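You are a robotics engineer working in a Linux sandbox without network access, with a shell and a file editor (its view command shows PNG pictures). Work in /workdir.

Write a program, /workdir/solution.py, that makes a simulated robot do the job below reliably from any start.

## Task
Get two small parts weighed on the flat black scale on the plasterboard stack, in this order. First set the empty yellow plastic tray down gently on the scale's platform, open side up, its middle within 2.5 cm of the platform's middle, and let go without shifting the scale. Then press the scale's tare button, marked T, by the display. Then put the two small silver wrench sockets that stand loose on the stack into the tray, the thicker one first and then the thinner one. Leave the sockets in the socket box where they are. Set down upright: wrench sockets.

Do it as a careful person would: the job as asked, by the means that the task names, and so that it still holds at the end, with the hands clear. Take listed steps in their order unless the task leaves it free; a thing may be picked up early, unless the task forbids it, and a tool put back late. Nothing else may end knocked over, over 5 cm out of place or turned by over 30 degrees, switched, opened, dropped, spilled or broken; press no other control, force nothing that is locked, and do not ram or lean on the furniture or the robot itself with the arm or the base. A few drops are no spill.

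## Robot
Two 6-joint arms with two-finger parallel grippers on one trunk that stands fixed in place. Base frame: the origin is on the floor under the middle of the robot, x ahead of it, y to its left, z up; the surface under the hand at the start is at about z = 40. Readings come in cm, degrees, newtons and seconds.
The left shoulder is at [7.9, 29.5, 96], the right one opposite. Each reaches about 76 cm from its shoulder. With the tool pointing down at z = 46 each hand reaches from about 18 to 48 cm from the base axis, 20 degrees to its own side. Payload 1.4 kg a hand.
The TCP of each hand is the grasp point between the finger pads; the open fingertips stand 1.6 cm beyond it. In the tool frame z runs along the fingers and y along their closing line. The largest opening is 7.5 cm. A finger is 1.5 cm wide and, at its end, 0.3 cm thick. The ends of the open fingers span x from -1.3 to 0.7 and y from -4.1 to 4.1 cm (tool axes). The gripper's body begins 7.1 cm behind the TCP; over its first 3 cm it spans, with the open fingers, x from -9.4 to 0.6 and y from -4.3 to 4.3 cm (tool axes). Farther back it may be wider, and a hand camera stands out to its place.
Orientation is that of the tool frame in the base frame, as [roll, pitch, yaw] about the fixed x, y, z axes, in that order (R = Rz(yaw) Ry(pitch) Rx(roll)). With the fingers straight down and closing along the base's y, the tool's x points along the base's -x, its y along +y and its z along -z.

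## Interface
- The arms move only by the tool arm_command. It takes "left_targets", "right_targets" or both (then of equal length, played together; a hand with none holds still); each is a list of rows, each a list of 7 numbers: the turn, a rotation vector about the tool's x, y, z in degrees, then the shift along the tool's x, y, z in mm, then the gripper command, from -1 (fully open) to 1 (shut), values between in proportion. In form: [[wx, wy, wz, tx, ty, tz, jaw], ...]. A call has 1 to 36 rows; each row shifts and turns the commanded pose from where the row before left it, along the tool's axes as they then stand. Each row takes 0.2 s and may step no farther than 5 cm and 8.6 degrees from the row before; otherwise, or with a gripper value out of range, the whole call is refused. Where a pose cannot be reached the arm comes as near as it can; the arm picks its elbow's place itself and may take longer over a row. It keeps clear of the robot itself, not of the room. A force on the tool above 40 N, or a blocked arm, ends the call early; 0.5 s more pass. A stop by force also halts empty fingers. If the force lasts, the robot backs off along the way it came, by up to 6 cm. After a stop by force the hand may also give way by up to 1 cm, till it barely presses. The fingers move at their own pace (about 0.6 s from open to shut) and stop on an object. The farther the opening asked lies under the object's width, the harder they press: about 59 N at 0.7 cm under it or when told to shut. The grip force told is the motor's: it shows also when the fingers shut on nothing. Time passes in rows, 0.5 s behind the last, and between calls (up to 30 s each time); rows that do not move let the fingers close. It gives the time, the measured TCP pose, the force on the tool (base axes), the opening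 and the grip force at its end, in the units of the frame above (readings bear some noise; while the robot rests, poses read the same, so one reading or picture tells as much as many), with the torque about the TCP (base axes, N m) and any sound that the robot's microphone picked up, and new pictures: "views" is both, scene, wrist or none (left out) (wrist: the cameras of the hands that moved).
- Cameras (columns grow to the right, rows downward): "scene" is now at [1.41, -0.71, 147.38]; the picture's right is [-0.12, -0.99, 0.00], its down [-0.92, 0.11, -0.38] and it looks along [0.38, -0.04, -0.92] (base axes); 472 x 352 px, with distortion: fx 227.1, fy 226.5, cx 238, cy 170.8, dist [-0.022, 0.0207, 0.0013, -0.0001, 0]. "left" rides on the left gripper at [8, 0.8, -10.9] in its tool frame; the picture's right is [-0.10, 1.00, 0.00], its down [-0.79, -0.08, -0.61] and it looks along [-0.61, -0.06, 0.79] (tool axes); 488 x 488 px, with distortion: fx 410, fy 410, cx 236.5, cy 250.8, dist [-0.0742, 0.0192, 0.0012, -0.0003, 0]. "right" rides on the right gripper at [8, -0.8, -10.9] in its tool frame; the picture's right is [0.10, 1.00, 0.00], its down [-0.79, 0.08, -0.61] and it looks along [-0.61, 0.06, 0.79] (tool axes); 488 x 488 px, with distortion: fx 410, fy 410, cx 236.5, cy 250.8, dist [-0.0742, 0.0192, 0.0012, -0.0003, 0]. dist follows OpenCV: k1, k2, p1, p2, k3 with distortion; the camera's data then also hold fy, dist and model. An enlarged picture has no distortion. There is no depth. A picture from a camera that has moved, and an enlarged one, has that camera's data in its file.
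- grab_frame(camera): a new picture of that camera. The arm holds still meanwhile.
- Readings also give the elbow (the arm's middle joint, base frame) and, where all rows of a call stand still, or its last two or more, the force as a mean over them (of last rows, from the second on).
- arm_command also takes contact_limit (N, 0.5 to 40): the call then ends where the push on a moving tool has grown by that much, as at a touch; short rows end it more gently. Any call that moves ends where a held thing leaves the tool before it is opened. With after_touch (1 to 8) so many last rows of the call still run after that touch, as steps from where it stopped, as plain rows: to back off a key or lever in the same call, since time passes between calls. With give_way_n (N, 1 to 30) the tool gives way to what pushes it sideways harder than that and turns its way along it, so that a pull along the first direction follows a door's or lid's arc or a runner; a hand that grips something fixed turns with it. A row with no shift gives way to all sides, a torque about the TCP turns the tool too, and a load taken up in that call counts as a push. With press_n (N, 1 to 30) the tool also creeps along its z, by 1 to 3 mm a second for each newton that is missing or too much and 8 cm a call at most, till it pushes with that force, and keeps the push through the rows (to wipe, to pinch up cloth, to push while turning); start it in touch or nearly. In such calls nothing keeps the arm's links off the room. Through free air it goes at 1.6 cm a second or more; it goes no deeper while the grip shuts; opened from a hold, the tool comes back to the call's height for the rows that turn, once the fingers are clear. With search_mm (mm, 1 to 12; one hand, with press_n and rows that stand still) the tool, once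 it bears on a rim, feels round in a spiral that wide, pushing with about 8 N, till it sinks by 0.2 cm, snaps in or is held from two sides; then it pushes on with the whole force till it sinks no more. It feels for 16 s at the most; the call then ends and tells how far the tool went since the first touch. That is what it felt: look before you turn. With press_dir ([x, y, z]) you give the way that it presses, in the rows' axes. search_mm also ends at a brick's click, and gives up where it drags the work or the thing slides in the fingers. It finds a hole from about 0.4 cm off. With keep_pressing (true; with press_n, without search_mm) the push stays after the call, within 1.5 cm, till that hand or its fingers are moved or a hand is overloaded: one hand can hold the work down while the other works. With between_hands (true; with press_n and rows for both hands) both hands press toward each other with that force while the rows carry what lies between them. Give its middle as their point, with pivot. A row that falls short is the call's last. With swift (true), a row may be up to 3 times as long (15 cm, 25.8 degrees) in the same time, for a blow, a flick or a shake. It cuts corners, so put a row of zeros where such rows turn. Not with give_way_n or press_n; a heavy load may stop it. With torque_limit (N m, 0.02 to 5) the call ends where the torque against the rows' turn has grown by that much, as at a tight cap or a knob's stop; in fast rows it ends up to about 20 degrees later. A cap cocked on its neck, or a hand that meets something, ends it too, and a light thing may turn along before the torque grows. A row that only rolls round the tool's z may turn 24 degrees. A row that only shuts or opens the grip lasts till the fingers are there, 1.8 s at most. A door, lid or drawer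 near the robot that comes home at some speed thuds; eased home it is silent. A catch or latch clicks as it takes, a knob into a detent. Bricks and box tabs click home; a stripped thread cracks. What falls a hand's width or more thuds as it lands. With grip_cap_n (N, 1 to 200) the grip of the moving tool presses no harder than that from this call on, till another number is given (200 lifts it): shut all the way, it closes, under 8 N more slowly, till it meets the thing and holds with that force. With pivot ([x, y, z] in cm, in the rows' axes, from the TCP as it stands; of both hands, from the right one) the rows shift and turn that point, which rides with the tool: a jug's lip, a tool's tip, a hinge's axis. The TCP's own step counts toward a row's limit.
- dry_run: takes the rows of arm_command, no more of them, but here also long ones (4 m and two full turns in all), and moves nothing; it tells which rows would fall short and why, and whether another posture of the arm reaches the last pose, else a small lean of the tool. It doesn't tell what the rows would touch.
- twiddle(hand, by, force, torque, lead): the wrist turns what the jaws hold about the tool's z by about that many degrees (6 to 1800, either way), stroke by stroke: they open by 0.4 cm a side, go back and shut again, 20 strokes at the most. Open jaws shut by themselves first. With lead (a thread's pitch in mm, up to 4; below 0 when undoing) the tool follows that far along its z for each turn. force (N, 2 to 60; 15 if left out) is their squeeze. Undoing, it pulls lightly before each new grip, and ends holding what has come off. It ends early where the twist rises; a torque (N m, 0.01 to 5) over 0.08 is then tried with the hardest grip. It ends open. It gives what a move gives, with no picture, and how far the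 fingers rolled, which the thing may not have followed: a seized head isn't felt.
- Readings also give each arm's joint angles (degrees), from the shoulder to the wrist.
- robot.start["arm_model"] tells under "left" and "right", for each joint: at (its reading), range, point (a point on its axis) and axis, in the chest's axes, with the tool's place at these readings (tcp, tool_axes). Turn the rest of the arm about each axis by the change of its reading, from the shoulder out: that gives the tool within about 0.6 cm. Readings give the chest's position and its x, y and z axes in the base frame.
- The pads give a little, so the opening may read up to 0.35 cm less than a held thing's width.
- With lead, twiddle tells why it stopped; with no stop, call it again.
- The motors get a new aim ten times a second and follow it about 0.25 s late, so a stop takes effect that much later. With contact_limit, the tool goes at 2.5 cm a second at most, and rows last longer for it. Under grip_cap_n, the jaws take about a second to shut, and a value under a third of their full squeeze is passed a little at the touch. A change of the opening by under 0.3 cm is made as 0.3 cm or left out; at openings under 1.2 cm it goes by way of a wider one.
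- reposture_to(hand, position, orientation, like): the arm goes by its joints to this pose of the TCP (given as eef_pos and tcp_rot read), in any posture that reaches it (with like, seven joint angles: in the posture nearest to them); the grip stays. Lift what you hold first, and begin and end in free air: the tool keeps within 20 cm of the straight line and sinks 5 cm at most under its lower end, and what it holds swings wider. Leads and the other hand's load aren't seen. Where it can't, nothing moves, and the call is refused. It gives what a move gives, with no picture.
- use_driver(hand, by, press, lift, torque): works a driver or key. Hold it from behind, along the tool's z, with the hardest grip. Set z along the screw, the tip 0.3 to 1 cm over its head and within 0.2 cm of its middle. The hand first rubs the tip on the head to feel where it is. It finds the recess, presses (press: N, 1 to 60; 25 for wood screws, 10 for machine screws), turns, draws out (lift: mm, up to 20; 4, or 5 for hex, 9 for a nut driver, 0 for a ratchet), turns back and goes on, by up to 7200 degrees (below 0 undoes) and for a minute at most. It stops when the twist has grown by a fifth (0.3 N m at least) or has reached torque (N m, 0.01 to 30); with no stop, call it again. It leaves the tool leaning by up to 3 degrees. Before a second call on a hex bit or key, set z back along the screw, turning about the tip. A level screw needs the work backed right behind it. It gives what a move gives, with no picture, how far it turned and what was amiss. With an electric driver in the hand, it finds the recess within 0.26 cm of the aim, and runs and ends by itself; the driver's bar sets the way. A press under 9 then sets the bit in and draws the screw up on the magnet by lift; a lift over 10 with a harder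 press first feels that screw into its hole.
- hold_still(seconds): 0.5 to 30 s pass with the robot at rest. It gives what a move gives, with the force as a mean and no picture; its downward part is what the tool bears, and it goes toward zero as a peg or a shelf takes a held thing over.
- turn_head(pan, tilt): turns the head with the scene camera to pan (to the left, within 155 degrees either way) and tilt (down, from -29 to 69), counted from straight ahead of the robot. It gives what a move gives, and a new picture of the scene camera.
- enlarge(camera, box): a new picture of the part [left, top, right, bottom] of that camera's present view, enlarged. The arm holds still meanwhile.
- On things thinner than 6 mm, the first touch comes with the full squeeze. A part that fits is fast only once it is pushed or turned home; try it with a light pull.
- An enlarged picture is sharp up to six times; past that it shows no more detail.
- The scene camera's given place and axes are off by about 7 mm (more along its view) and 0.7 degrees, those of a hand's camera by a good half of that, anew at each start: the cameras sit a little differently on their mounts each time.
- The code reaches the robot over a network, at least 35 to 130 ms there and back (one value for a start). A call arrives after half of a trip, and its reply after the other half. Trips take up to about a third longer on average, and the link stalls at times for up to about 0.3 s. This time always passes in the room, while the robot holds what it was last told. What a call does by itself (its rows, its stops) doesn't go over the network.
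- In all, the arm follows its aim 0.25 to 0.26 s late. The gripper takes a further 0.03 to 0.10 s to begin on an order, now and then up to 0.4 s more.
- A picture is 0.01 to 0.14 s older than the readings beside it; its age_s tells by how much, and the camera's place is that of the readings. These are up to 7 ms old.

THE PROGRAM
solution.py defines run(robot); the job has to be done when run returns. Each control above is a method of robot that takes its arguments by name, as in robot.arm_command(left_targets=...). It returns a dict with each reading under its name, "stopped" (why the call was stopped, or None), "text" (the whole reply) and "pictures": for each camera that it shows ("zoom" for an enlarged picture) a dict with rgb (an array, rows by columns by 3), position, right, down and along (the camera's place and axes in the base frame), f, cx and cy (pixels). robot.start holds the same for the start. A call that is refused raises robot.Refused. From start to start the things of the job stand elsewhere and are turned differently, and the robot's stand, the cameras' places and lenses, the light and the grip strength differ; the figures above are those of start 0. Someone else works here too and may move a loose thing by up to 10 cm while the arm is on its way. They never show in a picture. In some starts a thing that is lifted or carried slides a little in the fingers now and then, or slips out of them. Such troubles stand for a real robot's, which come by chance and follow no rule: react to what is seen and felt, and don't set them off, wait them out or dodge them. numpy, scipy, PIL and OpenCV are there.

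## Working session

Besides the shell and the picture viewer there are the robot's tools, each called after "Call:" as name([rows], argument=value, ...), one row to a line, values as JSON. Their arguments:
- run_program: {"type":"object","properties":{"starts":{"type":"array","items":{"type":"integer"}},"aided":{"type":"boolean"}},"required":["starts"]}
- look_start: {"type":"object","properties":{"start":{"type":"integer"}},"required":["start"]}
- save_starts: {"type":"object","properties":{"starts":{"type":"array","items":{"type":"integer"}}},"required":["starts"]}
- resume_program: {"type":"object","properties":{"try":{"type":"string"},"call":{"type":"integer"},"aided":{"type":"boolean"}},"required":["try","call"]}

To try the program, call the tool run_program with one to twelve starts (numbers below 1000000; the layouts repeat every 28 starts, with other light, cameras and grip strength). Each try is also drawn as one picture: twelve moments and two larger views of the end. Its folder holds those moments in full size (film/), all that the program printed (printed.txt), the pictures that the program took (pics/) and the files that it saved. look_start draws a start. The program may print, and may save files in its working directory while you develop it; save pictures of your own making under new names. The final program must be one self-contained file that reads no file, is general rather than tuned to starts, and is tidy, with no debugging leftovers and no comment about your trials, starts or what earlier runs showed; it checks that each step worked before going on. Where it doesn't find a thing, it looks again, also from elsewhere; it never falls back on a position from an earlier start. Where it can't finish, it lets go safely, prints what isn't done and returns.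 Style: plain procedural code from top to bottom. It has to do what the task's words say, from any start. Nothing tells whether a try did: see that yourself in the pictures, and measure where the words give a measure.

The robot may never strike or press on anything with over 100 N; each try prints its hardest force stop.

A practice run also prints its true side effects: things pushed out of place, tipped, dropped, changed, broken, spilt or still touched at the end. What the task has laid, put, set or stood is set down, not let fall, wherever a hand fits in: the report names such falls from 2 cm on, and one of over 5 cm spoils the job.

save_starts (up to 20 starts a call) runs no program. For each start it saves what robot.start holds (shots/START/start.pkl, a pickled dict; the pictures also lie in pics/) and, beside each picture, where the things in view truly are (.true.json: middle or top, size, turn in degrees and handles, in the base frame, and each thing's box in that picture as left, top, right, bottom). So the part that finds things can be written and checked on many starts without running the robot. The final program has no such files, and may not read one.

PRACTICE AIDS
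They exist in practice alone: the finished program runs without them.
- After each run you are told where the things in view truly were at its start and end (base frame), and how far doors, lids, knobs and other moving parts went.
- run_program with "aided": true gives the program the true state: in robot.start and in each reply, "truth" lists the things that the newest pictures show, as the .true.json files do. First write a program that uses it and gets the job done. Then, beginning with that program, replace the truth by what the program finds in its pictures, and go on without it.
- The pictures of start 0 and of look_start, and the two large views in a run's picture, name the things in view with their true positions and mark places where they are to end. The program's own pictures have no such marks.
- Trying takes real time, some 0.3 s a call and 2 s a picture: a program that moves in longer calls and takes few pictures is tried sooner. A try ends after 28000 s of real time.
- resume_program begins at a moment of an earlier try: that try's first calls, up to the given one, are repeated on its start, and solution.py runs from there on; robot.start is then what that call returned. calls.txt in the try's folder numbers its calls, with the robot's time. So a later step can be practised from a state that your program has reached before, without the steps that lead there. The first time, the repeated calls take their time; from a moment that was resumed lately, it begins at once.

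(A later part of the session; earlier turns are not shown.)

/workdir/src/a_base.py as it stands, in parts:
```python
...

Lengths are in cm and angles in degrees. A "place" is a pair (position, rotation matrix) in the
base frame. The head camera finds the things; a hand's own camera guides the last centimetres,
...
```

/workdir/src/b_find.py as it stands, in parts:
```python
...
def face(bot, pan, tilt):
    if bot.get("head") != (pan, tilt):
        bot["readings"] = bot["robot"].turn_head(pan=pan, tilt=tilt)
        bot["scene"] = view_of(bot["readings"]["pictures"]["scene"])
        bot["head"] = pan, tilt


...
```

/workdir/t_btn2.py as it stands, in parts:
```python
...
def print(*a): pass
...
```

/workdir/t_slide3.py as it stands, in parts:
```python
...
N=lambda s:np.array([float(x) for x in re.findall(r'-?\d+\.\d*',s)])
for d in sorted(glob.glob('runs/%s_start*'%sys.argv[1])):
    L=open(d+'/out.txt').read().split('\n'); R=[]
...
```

Call:
run_program(starts=[308,309,310,311,312,313,314,315,316,317,318,319])

```text
start 308: the program ran to its end; ended at 157 s after 109 calls; force stops 0; side effects: none; picture: runs/037_start308/film.png
truly, at the start (base frame, cm): tees tray middle [51.5, -28.3, 42.2], turned -178.0 degrees; mixing scale pan top [49.1, 3.2, 41.8], turned -178.0 degrees; mixing scale tare button middle [43.3, 13.4, 41.9], slid to -0.0 (shut 0.0, open 0.2); wrench socket middle [44.6, 21.2, 41.3], turned -104.0 degrees; tees tray top [51.5, -28.3, 40.3], turned -178.0 degrees; wrench socket middle [33.1, 24.5, 41.3], turned 109.0 degrees; mixing scale middle [49.0, 5.0, 40.9], turned -178.0 degrees; battery pack middle [53.4, -57.9, 43.8], turned -176.0 degrees; grey wire offcut middle [52.9, 37.7, 40.7]; twin and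 earth drum middle [44.2, 49.0, 45.5], turned -150.0 degrees
truly, at the end (base frame, cm): tees tray middle [49.3, 1.6, 44.0], turned -178.0 degrees; mixing scale pan top [49.1, 3.2, 41.8], turned -178.0 degrees; mixing scale tare button middle [43.3, 13.4, 41.9], slid to -0.0 (shut 0.0, open 0.2); wrench socket middle [44.9, 7.3, 43.5], turned -105.0 degrees; tees tray top [49.3, 1.6, 42.1], turned -178.0 degrees; wrench socket middle [49.2, 7.0, 43.5], turned 91.0 degrees; twin and earth drum middle [44.2, 49.0, 45.5], turned -150.0 degrees; battery pack middle [53.4, -57.9, 43.8], turned -176.0 degrees; grey wire offcut middle [52.9, 37.7, 40.7]
truly, parts that move: mixing scale tare button slides from 0 (shut) to 2 (open) mm: -0 at the start, -0 to 2 on the way, -0 at the end; bare grinder spindle turns from 0 (shut) to 360 (open) degrees: -0 at the start, -0 to -0 on the way, -0 at the end; angle grinder switch slides from 0 (shut) to 12 (open) mm: 0 at the start, 0 to 0 on the way, 0 at the end; black tool case lid turns from 0 (shut) to 105 (open) degrees: -0 at the start, -0 to -0 on the way, -0 at the end; black tool case handle turns from 0 (shut) to 90 (open) degrees: -0 at the start, -0 to -0 on the way, -0 at the end
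Done: the tray stands on the tared scale with both sockets in it.

start 309: the program ran to its end; ended at 165 s after 109 calls; force stops 0; side effects: none; picture: runs/037_start309/film.png
truly, at the start (base frame, cm): tees tray middle [51.7, -17.8, 42.2], turned -178.0 degrees; mixing scale pan top [49.0, 8.2, 41.8], turned -178.0 degrees; mixing scale tare button middle [43.3, 18.4, 41.9], slid to -0.0 (shut 0.0, open 0.2); wrench socket middle [43.8, 24.4, 41.3], turned 157.0 degrees; tees tray top [51.7, -17.8, 40.3], turned -178.0 degrees; wrench socket middle [34.3, 23.5, 41.3], turned -162.0 degrees; grey wire offcut middle [52.9, 42.7, 40.7]; battery pack middle [53.4, -52.9, 43.8], turned -176.0 degrees; mixing scale middle [49.0, 10.0, 40.9], turned -178.0 degrees; twin and earth drum middle [44.2, 54.0, 45.5], turned -150.0 degrees; angle grinder middle [69.3, -51.3, 46.0], turned -176.0 degrees
truly, at the end (base frame, cm): tees tray middle [49.4, 7.2, 44.0], turned -179.0 degrees; mixing scale pan top [49.0, 8.2, 41.8], turned -178.0 degrees; mixing scale tare button middle [43.3, 18.4, 41.9], slid to -0.0 (shut 0.0, open 0.2); wrench socket middle [45.1, 12.7, 43.5], turned 155.0 degrees; tees tray top [49.4, 7.2, 42.1], turned -179.0 degrees; wrench socket middle [45.6, 8.2, 43.5], turned -164.0 degrees; twin and earth drum middle [44.2, 54.0, 45.5], turned -150.0 degrees; battery pack middle [53.4, -52.9, 43.8], turned -176.0 degrees; grey wire offcut middle [52.9, 42.7, 40.7]
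truly, parts that move: mixing scale tare button slides from 0 (shut) to 2 (open) mm: -0 at the start, -0 to 2 on the way, -0 at the end; bare grinder spindle turns from 0 (shut) to 360 (open) degrees: -0 at the start, -0 to -0 on the way, -0 at the end; black tool case lid turns from 0 (shut) to 105 (open) degrees: -0 at the start, -0 to -0 on the way, -0 at the end; black tool case handle turns from 0 (shut) to 90 (open) degrees: -0 at the start, -0 to -0 on the way, -0 at the end
Done: the tray stands on the tared scale with both sockets in it.

start 310: the program ran to its end; ended at 166 s after 111 calls; force stops 0; side effects: none; picture: runs/037_start310/film.png
truly, at the start (base frame, cm): tees tray middle [48.7, -23.5, 42.2], turned -178.0 degrees; mixing scale pan top [44.1, 3.2, 41.8], turned -178.0 degrees; mixing scale tare button middle [38.3, 13.4, 41.9], slid to -0.0 (shut 0.0, open 0.2); wrench socket middle [42.0, 19.0, 41.3], turned 180.0 degrees; tees tray top [48.7, -23.5, 40.3], turned -178.0 degrees; wrench socket middle [28.8, 29.6, 41.3], turned 46.0 degrees; mixing scale middle [44.0, 5.0, 40.9], turned -178.0 degrees; grey wire offcut middle [47.9, 37.7, 40.7]; twin and earth drum middle [39.2, 49.0, 45.5], turned -150.0 degrees
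truly, at the end (base frame, cm): tees tray middle [44.5, 2.0, 44.0], turned -178.0 degrees; mixing scale pan top [44.1, 3.2, 41.8], turned -178.0 degrees; mixing scale tare button middle [38.3, 13.4, 41.9], slid to -0.0 (shut 0.0, open 0.2); wrench socket middle [40.1, 7.5, 43.5], turned -179.0 degrees; tees tray top [44.5, 2.0, 42.1], turned -178.0 degrees; wrench socket middle [40.3, 2.9, 43.5], turned 45.0 degrees; twin and earth drum middle [39.2, 49.0, 45.5], turned -150.0 degrees; battery pack middle [48.4, -57.9, 43.8], turned -176.0 degrees; grey wire offcut middle [47.9, 37.7, 40.7]
truly, parts that move: mixing scale tare button slides from 0 (shut) to 2 (open) mm: -0 at the start, -0 to 2 on the way, -0 at the end; bare grinder spindle turns from 0 (shut) to 360 (open) degrees: -0 at the start, -0 to -0 on the way, -0 at the end; black tool case lid turns from 0 (shut) to 105 (open) degrees: -0 at the start, -0 to -0 on the way, -0 at the end; black tool case handle turns from 0 (shut) to 90 (open) degrees: -0 at the start, -0 to -0 on the way, -0 at the end
Done: the tray stands on the tared scale with both sockets in it.

start 311: the program ran to its end; ended at 165 s after 115 calls; force stops 0; side effects: none; picture: runs/037_start311/film.png
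truly, at the start (base frame, cm): tees tray middle [46.9, -25.3, 42.2], turned -178.0 degrees; mixing scale pan top [44.0, 3.2, 41.8], turned -178.0 degrees; mixing scale tare button middle [38.3, 13.4, 41.9], slid to -0.0 (shut 0.0, open 0.2); wrench socket middle [42.0, 19.0, 41.3], turned -180.0 degrees; tees tray top [46.9, -25.3, 40.3], turned -178.0 degrees; wrench socket middle [30.5, 28.7, 41.3], turned 170.0 degrees; mixing scale middle [44.0, 5.0, 40.9], turned -178.0 degrees; grey wire offcut middle [47.9, 37.7, 40.7]; twin and earth drum middle [39.2, 49.0, 45.5], turned -150.0 degrees
truly, at the end (base frame, cm): tees tray middle [43.8, 1.9, 44.0], turned -179.0 degrees; mixing scale pan top [44.0, 3.2, 41.8], turned -178.0 degrees; mixing scale tare button middle [38.3, 13.4, 41.9], slid to -0.0 (shut 0.0, open 0.2); wrench socket middle [39.4, 7.2, 43.5], turned 179.0 degrees; tees tray top [43.8, 1.9, 42.1], turned -179.0 degrees; wrench socket middle [39.6, 2.6, 43.5], turned 169.0 degrees; twin and earth drum middle [39.2, 49.0, 45.5], turned -150.0 degrees; battery pack middle [48.4, -57.9, 43.8], turned -176.0 degrees; grey wire offcut middle [47.9, 37.7, 40.7]
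truly, parts that move: mixing scale tare button slides from 0 (shut) to 2 (open) mm: -0 at the start, -0 to 2 on the way, -0 at the end; bare grinder spindle turns from 0 (shut) to 360 (open) degrees: -0 at the start, -0 to -0 on the way, -0 at the end; black tool case lid turns from 0 (shut) to 105 (open) degrees: -0 at the start, -0 to -0 on the way, -0 at the end; black tool case handle turns from 0 (shut) to 90 (open) degrees: -0 at the start, -0 to -0 on the way, -0 at the end
Done: the tray stands on the tared scale with both sockets in it.

start 312: the program ran to its end; ended at 177 s after 123 calls; force stops 0; side effects: none; picture: runs/037_start312/film.png
truly, at the start (base frame, cm): tees tray middle [49.9, -19.2, 42.2], turned -178.0 degrees; mixing scale pan top [44.1, 3.2, 41.8], turned -178.0 degrees; mixing scale tare button middle [38.3, 13.4, 41.9], slid to -0.0 (shut 0.0, open 0.2); wrench socket middle [44.2, 21.4, 41.3], turned 57.0 degrees; tees tray top [49.9, -19.2, 40.3], turned -178.0 degrees; grey wire offcut middle [47.9, 37.7, 40.7]; twin and earth drum middle [39.2, 49.0, 45.5], turned -150.0 degrees; mixing scale middle [44.0, 5.0, 40.9], turned -178.0 degrees
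truly, at the end (base frame, cm): tees tray middle [43.6, 1.9, 44.0], turned -178.0 degrees; mixing scale pan top [44.1, 3.2, 41.8], turned -178.0 degrees; mixing scale tare button middle [38.3, 13.4, 41.9], slid to -0.0 (shut 0.0, open 0.2); wrench socket middle [39.0, 7.3, 43.5], turned 58.0 degrees; tees tray top [43.6, 1.9, 42.1], turned -178.0 degrees; wrench socket middle [39.5, 2.4, 43.5], turned 102.0 degrees; twin and earth drum middle [39.2, 49.0, 45.5], turned -150.0 degrees; battery pack middle [48.4, -57.9, 43.8], turned -176.0 degrees; grey wire offcut middle [47.9, 37.7, 40.7]
truly, parts that move: mixing scale tare button slides from 0 (shut) to 2 (open) mm: -0 at the start, -0 to 2 on the way, -0 at the end; bare grinder spindle turns from 0 (shut) to 360 (open) degrees: -0 at the start, -0 to -0 on the way, -0 at the end; black tool case lid turns from 0 (shut) to 105 (open) degrees: -0 at the start, -0 to -0 on the way, -0 at the end; black tool case handle turns from 0 (shut) to 90 (open) degrees: -0 at the start, -0 to -0 on the way, -0 at the end
Done: the tray stands on the tared scale with both sockets in it.

start 313: the program ran to its end; ended at 168 s after 111 calls; force stops 0; side effects: none; picture: runs/037_start313/film.png
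truly, at the start (base frame, cm): tees tray middle [55.3, -32.9, 42.2], turned -178.0 degrees; mixing scale pan top [49.0, -1.8, 41.8], turned -178.0 degrees; mixing scale tare button middle [43.3, 8.4, 41.9], slid to -0.0 (shut 0.0, open 0.2); wrench socket middle [47.0, 14.0, 41.3], turned -180.0 degrees; tees tray top [55.3, -32.9, 40.3], turned -178.0 degrees; wrench socket middle [35.5, 23.3, 41.3], turned -15.0 degrees; mixing scale middle [49.0, 0.0, 40.9], turned -178.0 degrees; battery pack middle [53.4, -62.9, 43.8], turned -176.0 degrees; grey wire offcut middle [52.9, 32.7, 40.7]; twin and earth drum middle [44.2, 44.0, 45.5], turned -150.0 degrees
truly, at the end (base frame, cm): tees tray middle [49.1, -3.0, 44.0], turned -178.0 degrees; mixing scale pan top [49.0, -1.8, 41.8], turned -178.0 degrees; mixing scale tare button middle [43.3, 8.4, 41.9], slid to -0.0 (shut 0.0, open 0.2); wrench socket middle [45.5, 2.5, 43.5], turned 164.0 degrees; tees tray top [49.1, -3.0, 42.1], turned -178.0 degrees; wrench socket middle [49.0, 2.5, 43.5], turned -42.0 degrees; twin and earth drum middle [44.2, 44.0, 45.5], turned -150.0 degrees; battery pack middle [53.4, -62.9, 43.8], turned -176.0 degrees; grey wire offcut middle [52.9, 32.7, 40.7]
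truly, parts that move: mixing scale tare button slides from 0 (shut) to 2 (open) mm: -0 at the start, -0 to 2 on the way, -0 at the end; bare grinder spindle turns from 0 (shut) to 360 (open) degrees: -0 at the start, -0 to -0 on the way, -0 at the end; angle grinder switch slides from 0 (shut) to 12 (open) mm: 0 at the start, 0 to 0 on the way, 0 at the end; black tool case lid turns from 0 (shut) to 105 (open) degrees: -0 at the start, -0 to -0 on the way, -0 at the end; black tool case handle turns from 0 (shut) to 90 (open) degrees: -0 at the start, -0 to -0 on the way, -0 at the end
Done: the tray stands on the tared scale with both sockets in it.

start 314: the program ran to its end; ended at 212 s after 134 calls; force stops 0; side effects: none; picture: runs/037_start314/film.png
truly, at the start (base frame, cm): tees tray middle [57.3, -25.1, 42.2], turned -178.0 degrees; mixing scale pan top [49.0, 3.2, 41.8], turned -178.0 degrees; mixing scale tare button middle [43.3, 13.4, 41.9], slid to -0.0 (shut 0.0, open 0.2); wrench socket middle [47.0, 19.0, 41.3], turned -180.0 degrees; tees tray top [57.3, -25.1, 40.3], turned -178.0 degrees; wrench socket middle [36.4, 17.5, 41.3], turned 17.0 degrees; battery pack middle [53.4, -57.9, 43.8], turned -176.0 degrees; mixing scale middle [49.0, 5.0, 40.9], turned -178.0 degrees; grey wire offcut middle [52.9, 37.7, 40.7]; twin and earth drum middle [44.2, 49.0, 45.5], turned -150.0 degrees; angle grinder middle [69.3, -56.3, 46.0], turned -176.0 degrees
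truly, at the end (base frame, cm): tees tray middle [49.4, 2.1, 44.0], turned -179.0 degrees; mixing scale pan top [49.0, 3.2, 41.8], turned -178.0 degrees; mixing scale tare button middle [43.3, 13.4, 41.9], slid to -0.0 (shut 0.0, open 0.2); wrench socket middle [44.9, 7.6, 43.5], turned -180.0 degrees; tees tray top [49.4, 2.1, 42.1], turned -179.0 degrees; wrench socket middle [49.4, 7.6, 43.5], turned 0.0 degrees; twin and earth drum middle [44.2, 49.0, 45.5], turned -150.0 degrees; battery pack middle [53.4, -57.9, 43.8], turned -176.0 degrees; grey wire offcut middle [52.9, 37.7, 40.7]
truly, parts that move: mixing scale tare button slides from 0 (shut) to 2 (open) mm: -0 at the start, -0 to 2 on the way, -0 at the end; bare grinder spindle turns from 0 (shut) to 360 (open) degrees: -0 at the start, -0 to -0 on the way, -0 at the end; black tool case lid turns from 0 (shut) to 105 (open) degrees: -0 at the start, -0 to -0 on the way, -0 at the end; black tool case handle turns from 0 (shut) to 90 (open) degrees: -0 at the start, -0 to -0 on the way, -0 at the end
Done: the tray stands on the tared scale with both sockets in it.

start 315: the program ran to its end; ended at 159 s after 109 calls; force stops 0; side effects: none; picture: runs/037_start315/film.png
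truly, at the start (base frame, cm): tees tray middle [54.5, -23.9, 42.2], turned -178.0 degrees; mixing scale pan top [49.0, 3.2, 41.8], turned -178.0 degrees; mixing scale tare button middle [43.3, 13.4, 41.9], slid to -0.0 (shut 0.0, open 0.2); wrench socket middle [47.3, 21.0, 41.3], turned -40.0 degrees; tees tray top [54.5, -23.9, 40.3], turned -178.0 degrees; wrench socket middle [34.9, 18.7, 41.3], turned 2.0 degrees; battery pack middle [53.4, -57.9, 43.8], turned -176.0 degrees; mixing scale middle [49.0, 5.0, 40.9], turned -178.0 degrees; grey wire offcut middle [52.9, 37.7, 40.7]; twin and earth drum middle [44.2, 49.0, 45.5], turned -150.0 degrees; angle grinder middle [69.3, -56.3, 46.0], turned -176.0 degrees
truly, at the end (base frame, cm): tees tray middle [49.0, 2.0, 44.0], turned -178.0 degrees; mixing scale pan top [49.0, 3.2, 41.8], turned -178.0 degrees; mixing scale tare button middle [43.3, 13.4, 41.9], slid to -0.0 (shut 0.0, open 0.2); wrench socket middle [44.6, 7.6, 43.5], turned -42.0 degrees; tees tray top [49.0, 2.0, 42.1], turned -178.0 degrees; wrench socket middle [45.7, 2.9, 43.5], turned 2.0 degrees; twin and earth drum middle [44.2, 49.0, 45.5], turned -150.0 degrees; battery pack middle [53.4, -57.9, 43.8], turned -176.0 degrees; grey wire offcut middle [52.9, 37.7, 40.7]
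truly, parts that move: mixing scale tare button slides from 0 (shut) to 2 (open) mm: -0 at the start, -0 to 1.7 on the way, -0 at the end; bare grinder spindle turns from 0 (shut) to 360 (open) degrees: -0 at the start, -0 to -0 on the way, -0 at the end; black tool case lid turns from 0 (shut) to 105 (open) degrees: -0 at the start, -0 to -0 on the way, -0 at the end; black tool case handle turns from 0 (shut) to 90 (open) degrees: -0 at the start, -0 to -0 on the way, -0 at the end
Done: the tray stands on the tared scale with both sockets in it.

start 316: the program ran to its end; ended at 217 s after 136 calls; force stops 0; side effects: none; picture: runs/037_start316/film.png
truly, at the start (base frame, cm): tees tray middle [55.4, -17.9, 42.2], turned -178.0 degrees; mixing scale pan top [49.0, 8.2, 41.8], turned -178.0 degrees; mixing scale tare button middle [43.3, 18.4, 41.9], slid to -0.0 (shut 0.0, open 0.2); wrench socket middle [47.0, 24.0, 41.3], turned -180.0 degrees; tees tray top [55.4, -17.9, 40.3], turned -178.0 degrees; wrench socket middle [34.8, 25.4, 41.3], turned -88.0 degrees; battery pack middle [53.4, -52.9, 43.8], turned -176.0 degrees; grey wire offcut middle [52.9, 42.7, 40.7]; mixing scale middle [49.0, 10.0, 40.9], turned -178.0 degrees; twin and earth drum middle [44.2, 54.0, 45.5], turned -150.0 degrees; angle grinder middle [69.3, -51.3, 46.0], turned -176.0 degrees; angle grinder switch middle [71.8, -51.6, 46.8], slid to 0.0 (shut 0.0, open 1.2)
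truly, at the end (base frame, cm): tees tray middle [49.1, 7.0, 44.0], turned -179.0 degrees; mixing scale pan top [49.0, 8.2, 41.8], turned -178.0 degrees; mixing scale tare button middle [43.3, 18.4, 41.9], slid to -0.0 (shut 0.0, open 0.2); wrench socket middle [44.7, 12.4, 43.5], turned -179.0 degrees; tees tray top [49.1, 7.0, 42.1], turned -179.0 degrees; wrench socket middle [45.4, 7.6, 43.5], turned -89.0 degrees; twin and earth drum middle [44.2, 54.0, 45.5], turned -150.0 degrees; battery pack middle [53.4, -52.9, 43.8], turned -176.0 degrees; grey wire offcut middle [52.9, 42.7, 40.7]
truly, parts that move: mixing scale tare button slides from 0 (shut) to 2 (open) mm: -0 at the start, -0 to 2 on the way, -0 at the end; angle grinder switch slides from 0 (shut) to 12 (open) mm: 0 at the start, 0 to 0 on the way, 0 at the end; bare grinder spindle turns from 0 (shut) to 360 (open) degrees: -0 at the start, -0 to -0 on the way, -0 at the end; black tool case lid turns from 0 (shut) to 105 (open) degrees: -0 at the start, -0 to -0 on the way, -0 at the end; black tool case handle turns from 0 (shut) to 90 (open) degrees: -0 at the start, -0 to -0 on the way, -0 at the end
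Done: the tray stands on the tared scale with both sockets in it.

start 317: the program ran to its end; ended at 155 s after 107 calls; force stops 0; side effects: none; picture: runs/037_start317/film.png
truly, at the start (base frame, cm): tees tray middle [51.8, -27.3, 42.2], turned -178.0 degrees; mixing scale pan top [49.1, 3.2, 41.8], turned -178.0 degrees; mixing scale tare button middle [43.3, 13.4, 41.9], slid to -0.0 (shut 0.0, open 0.2); wrench socket middle [45.9, 20.1, 41.3], turned -135.0 degrees; tees tray top [51.8, -27.3, 40.3], turned -178.0 degrees; wrench socket middle [38.2, 20.6, 41.3], turned -66.0 degrees; battery pack middle [53.4, -57.9, 43.8], turned -176.0 degrees; mixing scale middle [49.0, 5.0, 40.9], turned -178.0 degrees; grey wire offcut middle [52.9, 37.7, 40.7]; angle grinder middle [69.3, -56.3, 46.0], turned -176.0 degrees
truly, at the end (base frame, cm): tees tray middle [49.4, 2.1, 44.0], turned -178.0 degrees; mixing scale pan top [49.1, 3.2, 41.8], turned -178.0 degrees; mixing scale tare button middle [43.3, 13.4, 41.9], slid to -0.0 (shut 0.0, open 0.2); wrench socket middle [44.7, 7.7, 43.5], turned -135.0 degrees; tees tray top [49.4, 2.1, 42.1], turned -178.0 degrees; wrench socket middle [49.1, 7.6, 43.5], turned -83.0 degrees; twin and earth drum middle [44.2, 49.0, 45.5], turned -150.0 degrees; battery pack middle [53.4, -57.9, 43.8], turned -176.0 degrees; grey wire offcut middle [52.9, 37.7, 40.7]
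truly, parts that move: mixing scale tare button slides from 0 (shut) to 2 (open) mm: -0 at the start, -0 to 2 on the way, -0 at the end; angle grinder switch slides from 0 (shut) to 12 (open) mm: 0 at the start, 0 to 0 on the way, 0 at the end; bare grinder spindle turns from 0 (shut) to 360 (open) degrees: -0 at the start, -0 to -0 on the way, -0 at the end; black tool case lid turns from 0 (shut) to 105 (open) degrees: -0 at the start, -0 to -0 on the way, -0 at the end; black tool case handle turns from 0 (shut) to 90 (open) degrees: -0 at the start, -0 to -0 on the way, -0 at the end
Done: the tray stands on the tared scale with both sockets in it.

start 318: the program ran to its end; ended at 177 s after 109 calls; force stops 0; side effects: none; picture: runs/037_start318/film.png
truly, at the start (base frame, cm): tees tray middle [58.7, -26.8, 42.2], turned -178.0 degrees; mixing scale pan top [54.0, 3.2, 41.8], turned -178.0 degrees; mixing scale tare button middle [48.3, 13.4, 41.9], slid to -0.0 (shut 0.0, open 0.2); wrench socket middle [52.0, 19.0, 41.3], turned -180.0 degrees; tees tray top [58.7, -26.8, 40.3], turned -178.0 degrees; wrench socket middle [37.8, 20.0, 41.3], turned 58.0 degrees; mixing scale middle [54.0, 5.0, 40.9], turned -178.0 degrees; battery pack middle [58.4, -57.9, 43.8], turned -176.0 degrees; grey wire offcut middle [57.9, 37.7, 40.7]; twin and earth drum middle [49.2, 49.0, 45.5], turned -150.0 degrees
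truly, at the end (base frame, cm): tees tray middle [53.4, 1.8, 44.0], turned -179.0 degrees; mixing scale pan top [54.0, 3.2, 41.8], turned -178.0 degrees; mixing scale tare button middle [48.3, 13.4, 41.9], slid to -0.0 (shut 0.0, open 0.2); wrench socket middle [50.6, 7.1, 43.5], turned 178.0 degrees; tees tray top [53.4, 1.8, 42.1], turned -179.0 degrees; wrench socket middle [50.6, 2.2, 43.5], turned 45.0 degrees; twin and earth drum middle [49.2, 49.0, 45.5], turned -150.0 degrees; battery pack middle [58.4, -57.9, 43.8], turned -176.0 degrees; grey wire offcut middle [57.9, 37.7, 40.7]
truly, parts that move: mixing scale tare button slides from 0 (shut) to 2 (open) mm: -0 at the start, -0 to 2 on the way, -0 at the end; angle grinder switch slides from 0 (shut) to 12 (open) mm: 0 at the start, 0 to 0 on the way, 0 at the end; bare grinder spindle turns from 0 (shut) to 360 (open) degrees: -0 at the start, -0 to -0 on the way, -0 at the end; black tool case lid turns from 0 (shut) to 105 (open) degrees: -0 at the start, -0 to -0 on the way, -0 at the end; black tool case handle turns from 0 (shut) to 90 (open) degrees: -0 at the start, -0 to -0 on the way, -0 at the end
Done: the tray stands on the tared scale with both sockets in it.

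start 319: the program ran to its end; ended at 154 s after 109 calls; force stops 0; side effects: none; picture: runs/037_start319/film.png
truly, at the start (base frame, cm): tees tray middle [56.3, -20.9, 42.2], turned -178.0 degrees; mixing scale pan top [49.1, 3.2, 41.8], turned -178.0 degrees; mixing scale tare button middle [43.3, 13.4, 41.9], slid to -0.0 (shut 0.0, open 0.2); wrench socket middle [47.0, 19.0, 41.3], turned 180.0 degrees; tees tray top [56.3, -20.9, 40.3], turned -178.0 degrees; wrench socket middle [36.1, 24.9, 41.3], turned 160.0 degrees; mixing scale middle [49.0, 5.0, 40.9], turned -178.0 degrees; battery pack middle [53.4, -57.9, 43.8], turned -176.0 degrees; grey wire offcut middle [52.9, 37.7, 40.7]; twin and earth drum middle [44.2, 49.0, 45.5], turned -150.0 degrees; angle grinder middle [69.3, -56.3, 46.0], turned -176.0 degrees
truly, at the end (base frame, cm): tees tray middle [49.5, 2.2, 44.0], turned -178.0 degrees; mixing scale pan top [49.1, 3.2, 41.8], turned -178.0 degrees; mixing scale tare button middle [43.3, 13.4, 41.9], slid to -0.0 (shut 0.0, open 0.2); wrench socket middle [44.9, 7.5, 43.5], turned 180.0 degrees; tees tray top [49.5, 2.2, 42.1], turned -178.0 degrees; wrench socket middle [49.7, 7.4, 43.5], turned 145.0 degrees; twin and earth drum middle [44.2, 49.0, 45.5], turned -150.0 degrees; battery pack middle [53.4, -57.9, 43.8], turned -176.0 degrees; grey wire offcut middle [52.9, 37.7, 40.7]
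truly, parts that move: mixing scale tare button slides from 0 (shut) to 2 (open) mm: -0 at the start, -0 to 2 on the way, -0 at the end; bare grinder spindle turns from 0 (shut) to 360 (open) degrees: -0 at the start, -0 to -0 on the way, -0 at the end; black tool case lid turns from 0 (shut) to 105 (open) degrees: -0 at the start, -0 to -0 on the way, -0 at the end; black tool case handle turns from 0 (shut) to 90 (open) degrees: -0 at the start, -0 to -0 on the way, -0 at the end
Done: the tray stands on the tared scale with both sockets in it.
```

```bash
cd /workdir && ls runs/037_start315 runs/037_start315/pics | head -80 && cat runs/037_start315/calls.txt | cut -c1-170 | sed -n 40,75p
```

```text
runs/037_start315:
calls.txt
film
film.png
pics
printed.txt
solution.py

runs/037_start315/pics:
000_left.json
000_left.png
000_right.json
000_right.png
000_scene.json
000_scene.png
002_left.json
002_left.png
006_right.json
006_right.png
009_scene.json
009_scene.png
010_zoom.json
010_zoom.png
011_zoom.json
011_zoom.png
012_zoom.json
012_zoom.png
013_zoom.json
013_zoom.png
014_zoom.json
014_zoom.png
015_zoom.json
015_zoom.png
017_right.json
017_right.png
020_right.json
020_right.png
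022_right.json
022_right.png
025_right.json
025_right.png
030_right.json
030_right.png
031_zoom.json
031_zoom.png
033_right.json
033_right.png
034_zoom.json
034_zoom.png
036_right.json
036_right.png
037_zoom.json
037_zoom.png
040_right.json
040_right.png
041_zoom.json
041_zoom.png
043_right.json
043_right.png
044_zoom.json
044_zoom.png
046_right.json
046_right.png
047_zoom.json
047_zoom.png
057_zoom.json
057_zoom.png
059_left.json
059_left.png
062_left.json
062_left.png
064_left.json
064_left.png
066_left.json
066_left.png
073_zoom.json
073_zoom.png
074_zoom.json
074_zoom.png
075_zoom.json
40 41.8 s grab_frame
41 42.0 s enlarge
42 44.1 s arm_command
43 45.1 s arm_command
44 46.3 s arm_command
45 49.3 s arm_command
46 51.2 s arm_command
47 54.8 s arm_command
48 54.9 s enlarge
49 59.4 s arm_command
50 59.5 s grab_frame
51 63.7 s arm_command
52 63.8 s grab_frame
53 67.1 s arm_command
54 67.2 s grab_frame
55 68.4 s arm_command
56 68.5 s grab_frame
57 70.3 s arm_command
58 72.2 s arm_command
59 74.6 s arm_command
60 77.6 s arm_command
61 77.7 s enlarge
62 77.8 s enlarge
63 77.9 s enlarge
64 78.1 s enlarge
65 81.7 s arm_command
66 83.1 s arm_command
67 83.2 s enlarge
68 87.2 s arm_command
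69 87.3 s enlarge
70 89.0 s arm_command
71 89.1 s enlarge
72 90.2 s arm_command
73 90.2 s enlarge
74 92.5 s arm_command
75 93.8 s arm_command
```

View /workdir/runs/037_start315/film.png

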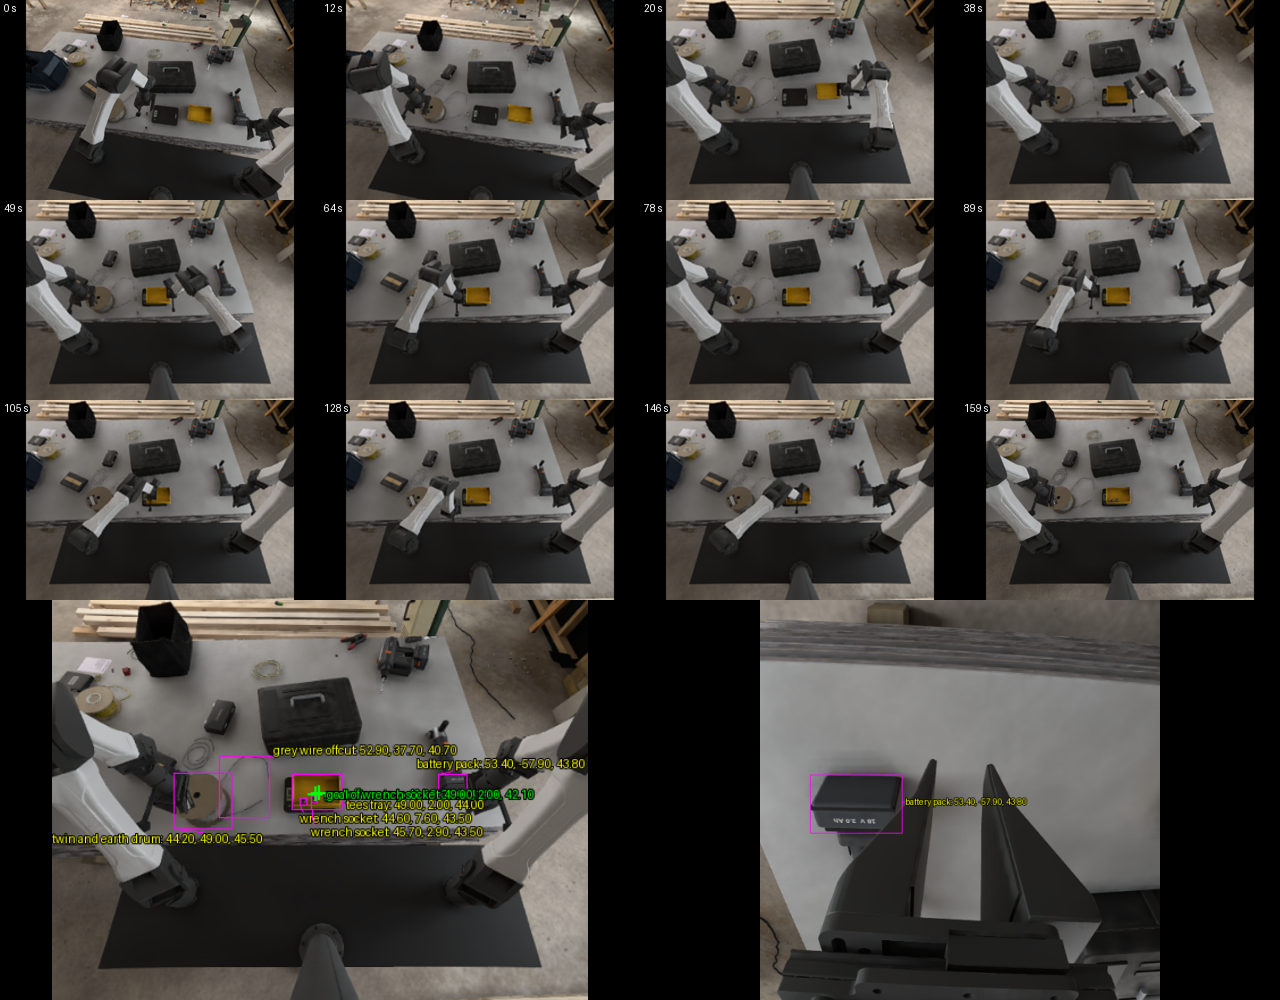

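```bash
cd /workdir && cat runs/037_start315/pics/073_zoom.json | head -c 700; echo; cat > t_stages.py <<'E'
import sys,glob,json,cv2,numpy as np,os
# for each try: the head's close pictures of the scale that follow a parked arm
run=sys.argv[1]; lo,hi=int(sys.argv[2]),int(sys.argv[3])
rows=[]
for d in sorted(glob.glob('runs/%s_start*'%run),key=lambda s:int(s.split('start')[1]))[lo:hi]:
    calls=[l.split() for l in open(d+'/calls.txt') if l[0].isdigit()]
    names=[c[3] for c in calls]
    pics=[p for p in sorted(glob.glob(d+'/pics/*.png')) if not os.path.basename(p).startswith('000')]
    pc=[i for i,n in enumerate(names) if n in('grab_frame','enlarge','turn_head')]
    assert len(pc)==len(pics),(d,len(pc),len(pics))
    ims=[]
    for i,p in zip(pc,pics):
        j=json.load(open(p[:-4]+'.json'))
        if p.endswith('zoom.png') and j.get('position',[0,0,147])[2]>120 and names[i-1]=='arm_command':
            im=cv2.imread(p); h,w=im.shape[:2]
            im=im[int(.18*h):int(.82*h),int(.2*w):int(.8*w)]
            im=cv2.resize(im,(300,240),interpolation=cv2.INTER_AREA)
            im=np.clip((im/np.percentile(im,99))**.75*255,0,255).astype(np.uint8)
            cv2.putText(im,'%s c%d'%(d.split('start')[1],i+1),(3,14),0,0.5,(0,0,255),1)
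            ims.append(im)
    print(d,len(ims))
    ims=ims[-5:]
    rows.append(np.hstack([np.zeros((240,300,3),np.uint8)]*(5-len(ims))+ims))
cv2.imwrite('v/stages_%s_%d.png'%(run,lo),np.vstack(rows))
E
python t_stages.py 037 0 6; python t_stages.py 037 6 12
```

```text
{"position": [1.67, 0.0, 147.54], "right": [0.0009, -1.0, 0.0], "down": [-0.9137, -0.0008, -0.4063], "along": [0.4063, 0.0003, -0.9137], "f": 1305.1, "cx": 283.1, "cy": 171.4, "age_s": 0.014}
runs/037_start308 4
runs/037_start309 4
runs/037_start310 4
runs/037_start311 4
runs/037_start312 5
runs/037_start313 4
runs/037_start314 6
runs/037_start315 4
runs/037_start316 6
runs/037_start317 4
runs/037_start318 4
runs/037_start319 4
```

View /workdir/v/stages_037_0.png

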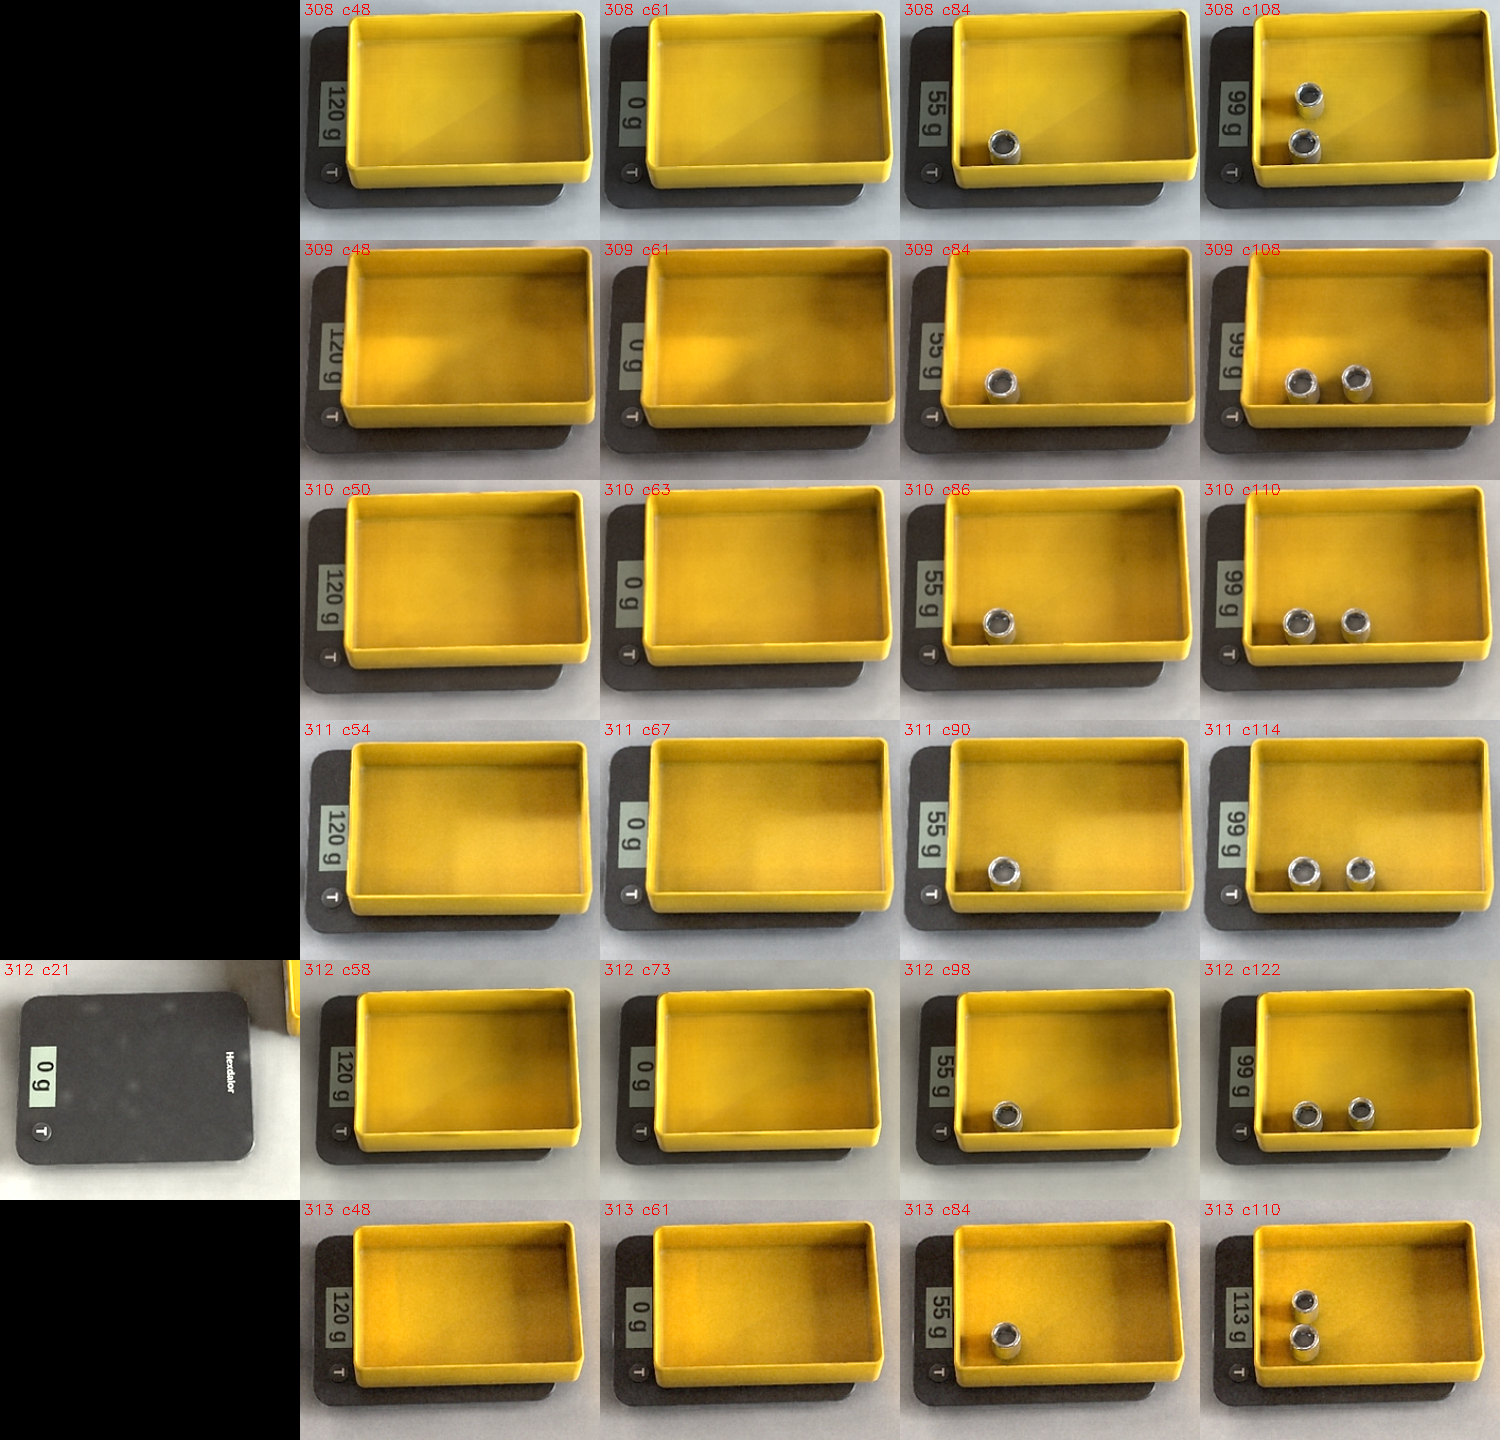

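View /workdir/v/stages_037_6.png

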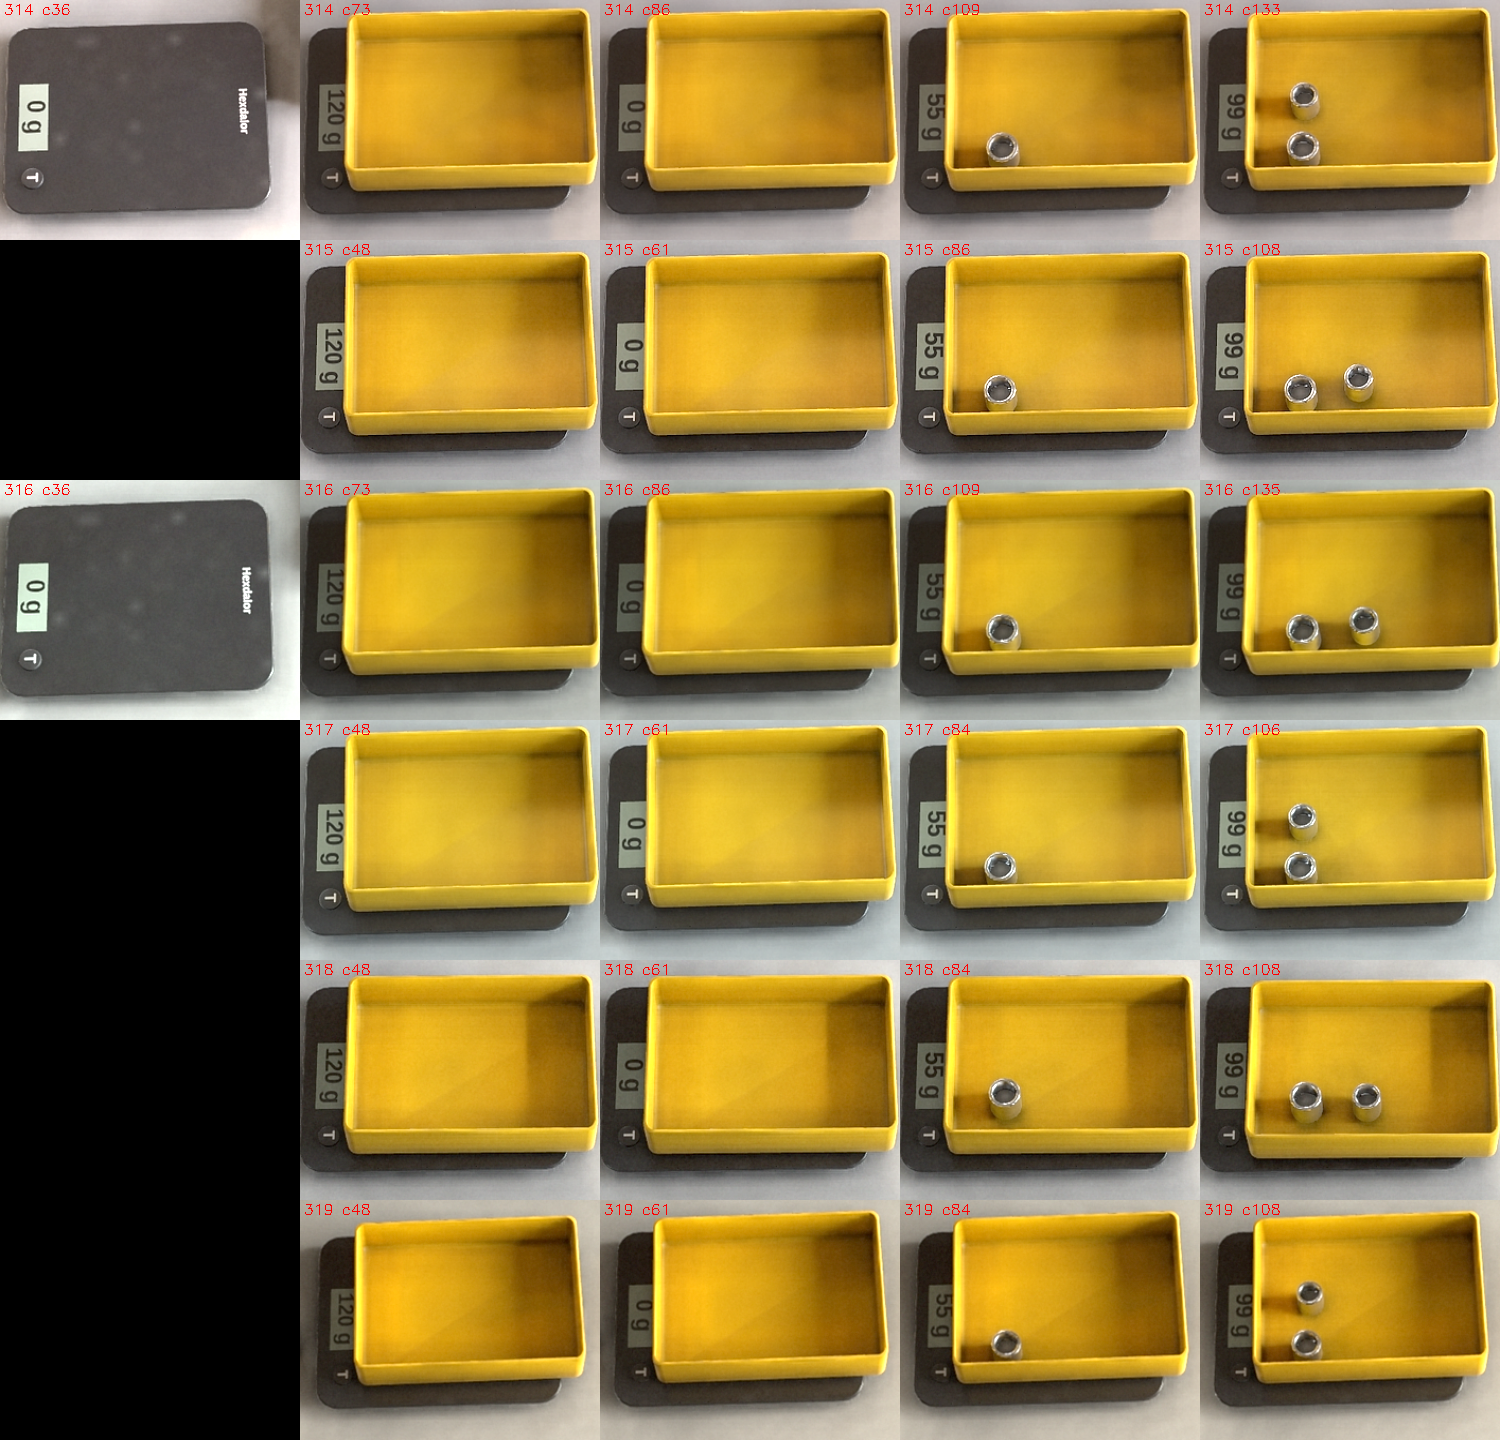

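```bash
cd /workdir && tail -32 runs/037_start313/calls.txt | cut -c1-200; ls runs/037_start313/pics/*.png | tail -12; ls runs/037_start313/film; python - <<'E'
import cv2,glob,numpy as np
ps=sorted(glob.glob('/workdir/runs/037_start313/pics/*.png'))[-8:]
ims=[cv2.resize(cv2.imread(p),(480,400)) for p in ps]
ims=[np.clip((im/255.)**.7*255,0,255).astype(np.uint8) for im in ims]
for im,p in zip(ims,ps): cv2.putText(im,p[-13:],(3,16),0,0.6,(0,0,255),2)
cv2.imwrite('/workdir/v/a.png',np.vstack([np.hstack(ims[:4]),np.hstack(ims[4:])]))
E
```

```text
80 110.4 s arm_command
81 113.8 s arm_command
82 116.0 s arm_command
83 119.7 s arm_command
84 119.8 s enlarge
85 119.9 s enlarge
86 120.1 s enlarge
87 126.7 s arm_command
88 128.3 s arm_command
89 128.3 s enlarge
90 132.4 s arm_command
91 132.5 s enlarge
92 133.7 s arm_command
93 133.8 s enlarge
94 134.8 s arm_command
95 134.9 s enlarge
96 136.9 s arm_command
97 138.1 s arm_command
98 142.7 s arm_command
99 149.5 s arm_command
100 149.5 s grab_frame
101 150.7 s arm_command
102 150.7 s grab_frame
103 153.9 s arm_command
104 155.7 s arm_command
105 156.7 s arm_command
106 157.8 s arm_command
107 161.4 s arm_command
108 163.8 s arm_command
109 167.6 s arm_command
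110 167.7 s enlarge
111 167.7 s enlarge
runs/037_start313/pics/091_left.png
runs/037_start313/pics/101_zoom.png
runs/037_start313/pics/103_zoom.png
runs/037_start313/pics/104_zoom.png
runs/037_start313/pics/108_zoom.png
runs/037_start313/pics/110_zoom.png
runs/037_start313/pics/113_zoom.png
runs/037_start313/pics/115_zoom.png
runs/037_start313/pics/121_left.png
runs/037_start313/pics/124_left.png
runs/037_start313/pics/133_zoom.png
runs/037_start313/pics/134_zoom.png
00_0s.png
01_12s.png
02_27s.png
03_41s.png
04_51s.png
05_68s.png
06_88s.png
07_100s.png
08_114s.png
09_127s.png
10_151s.png
11_168s.png
```

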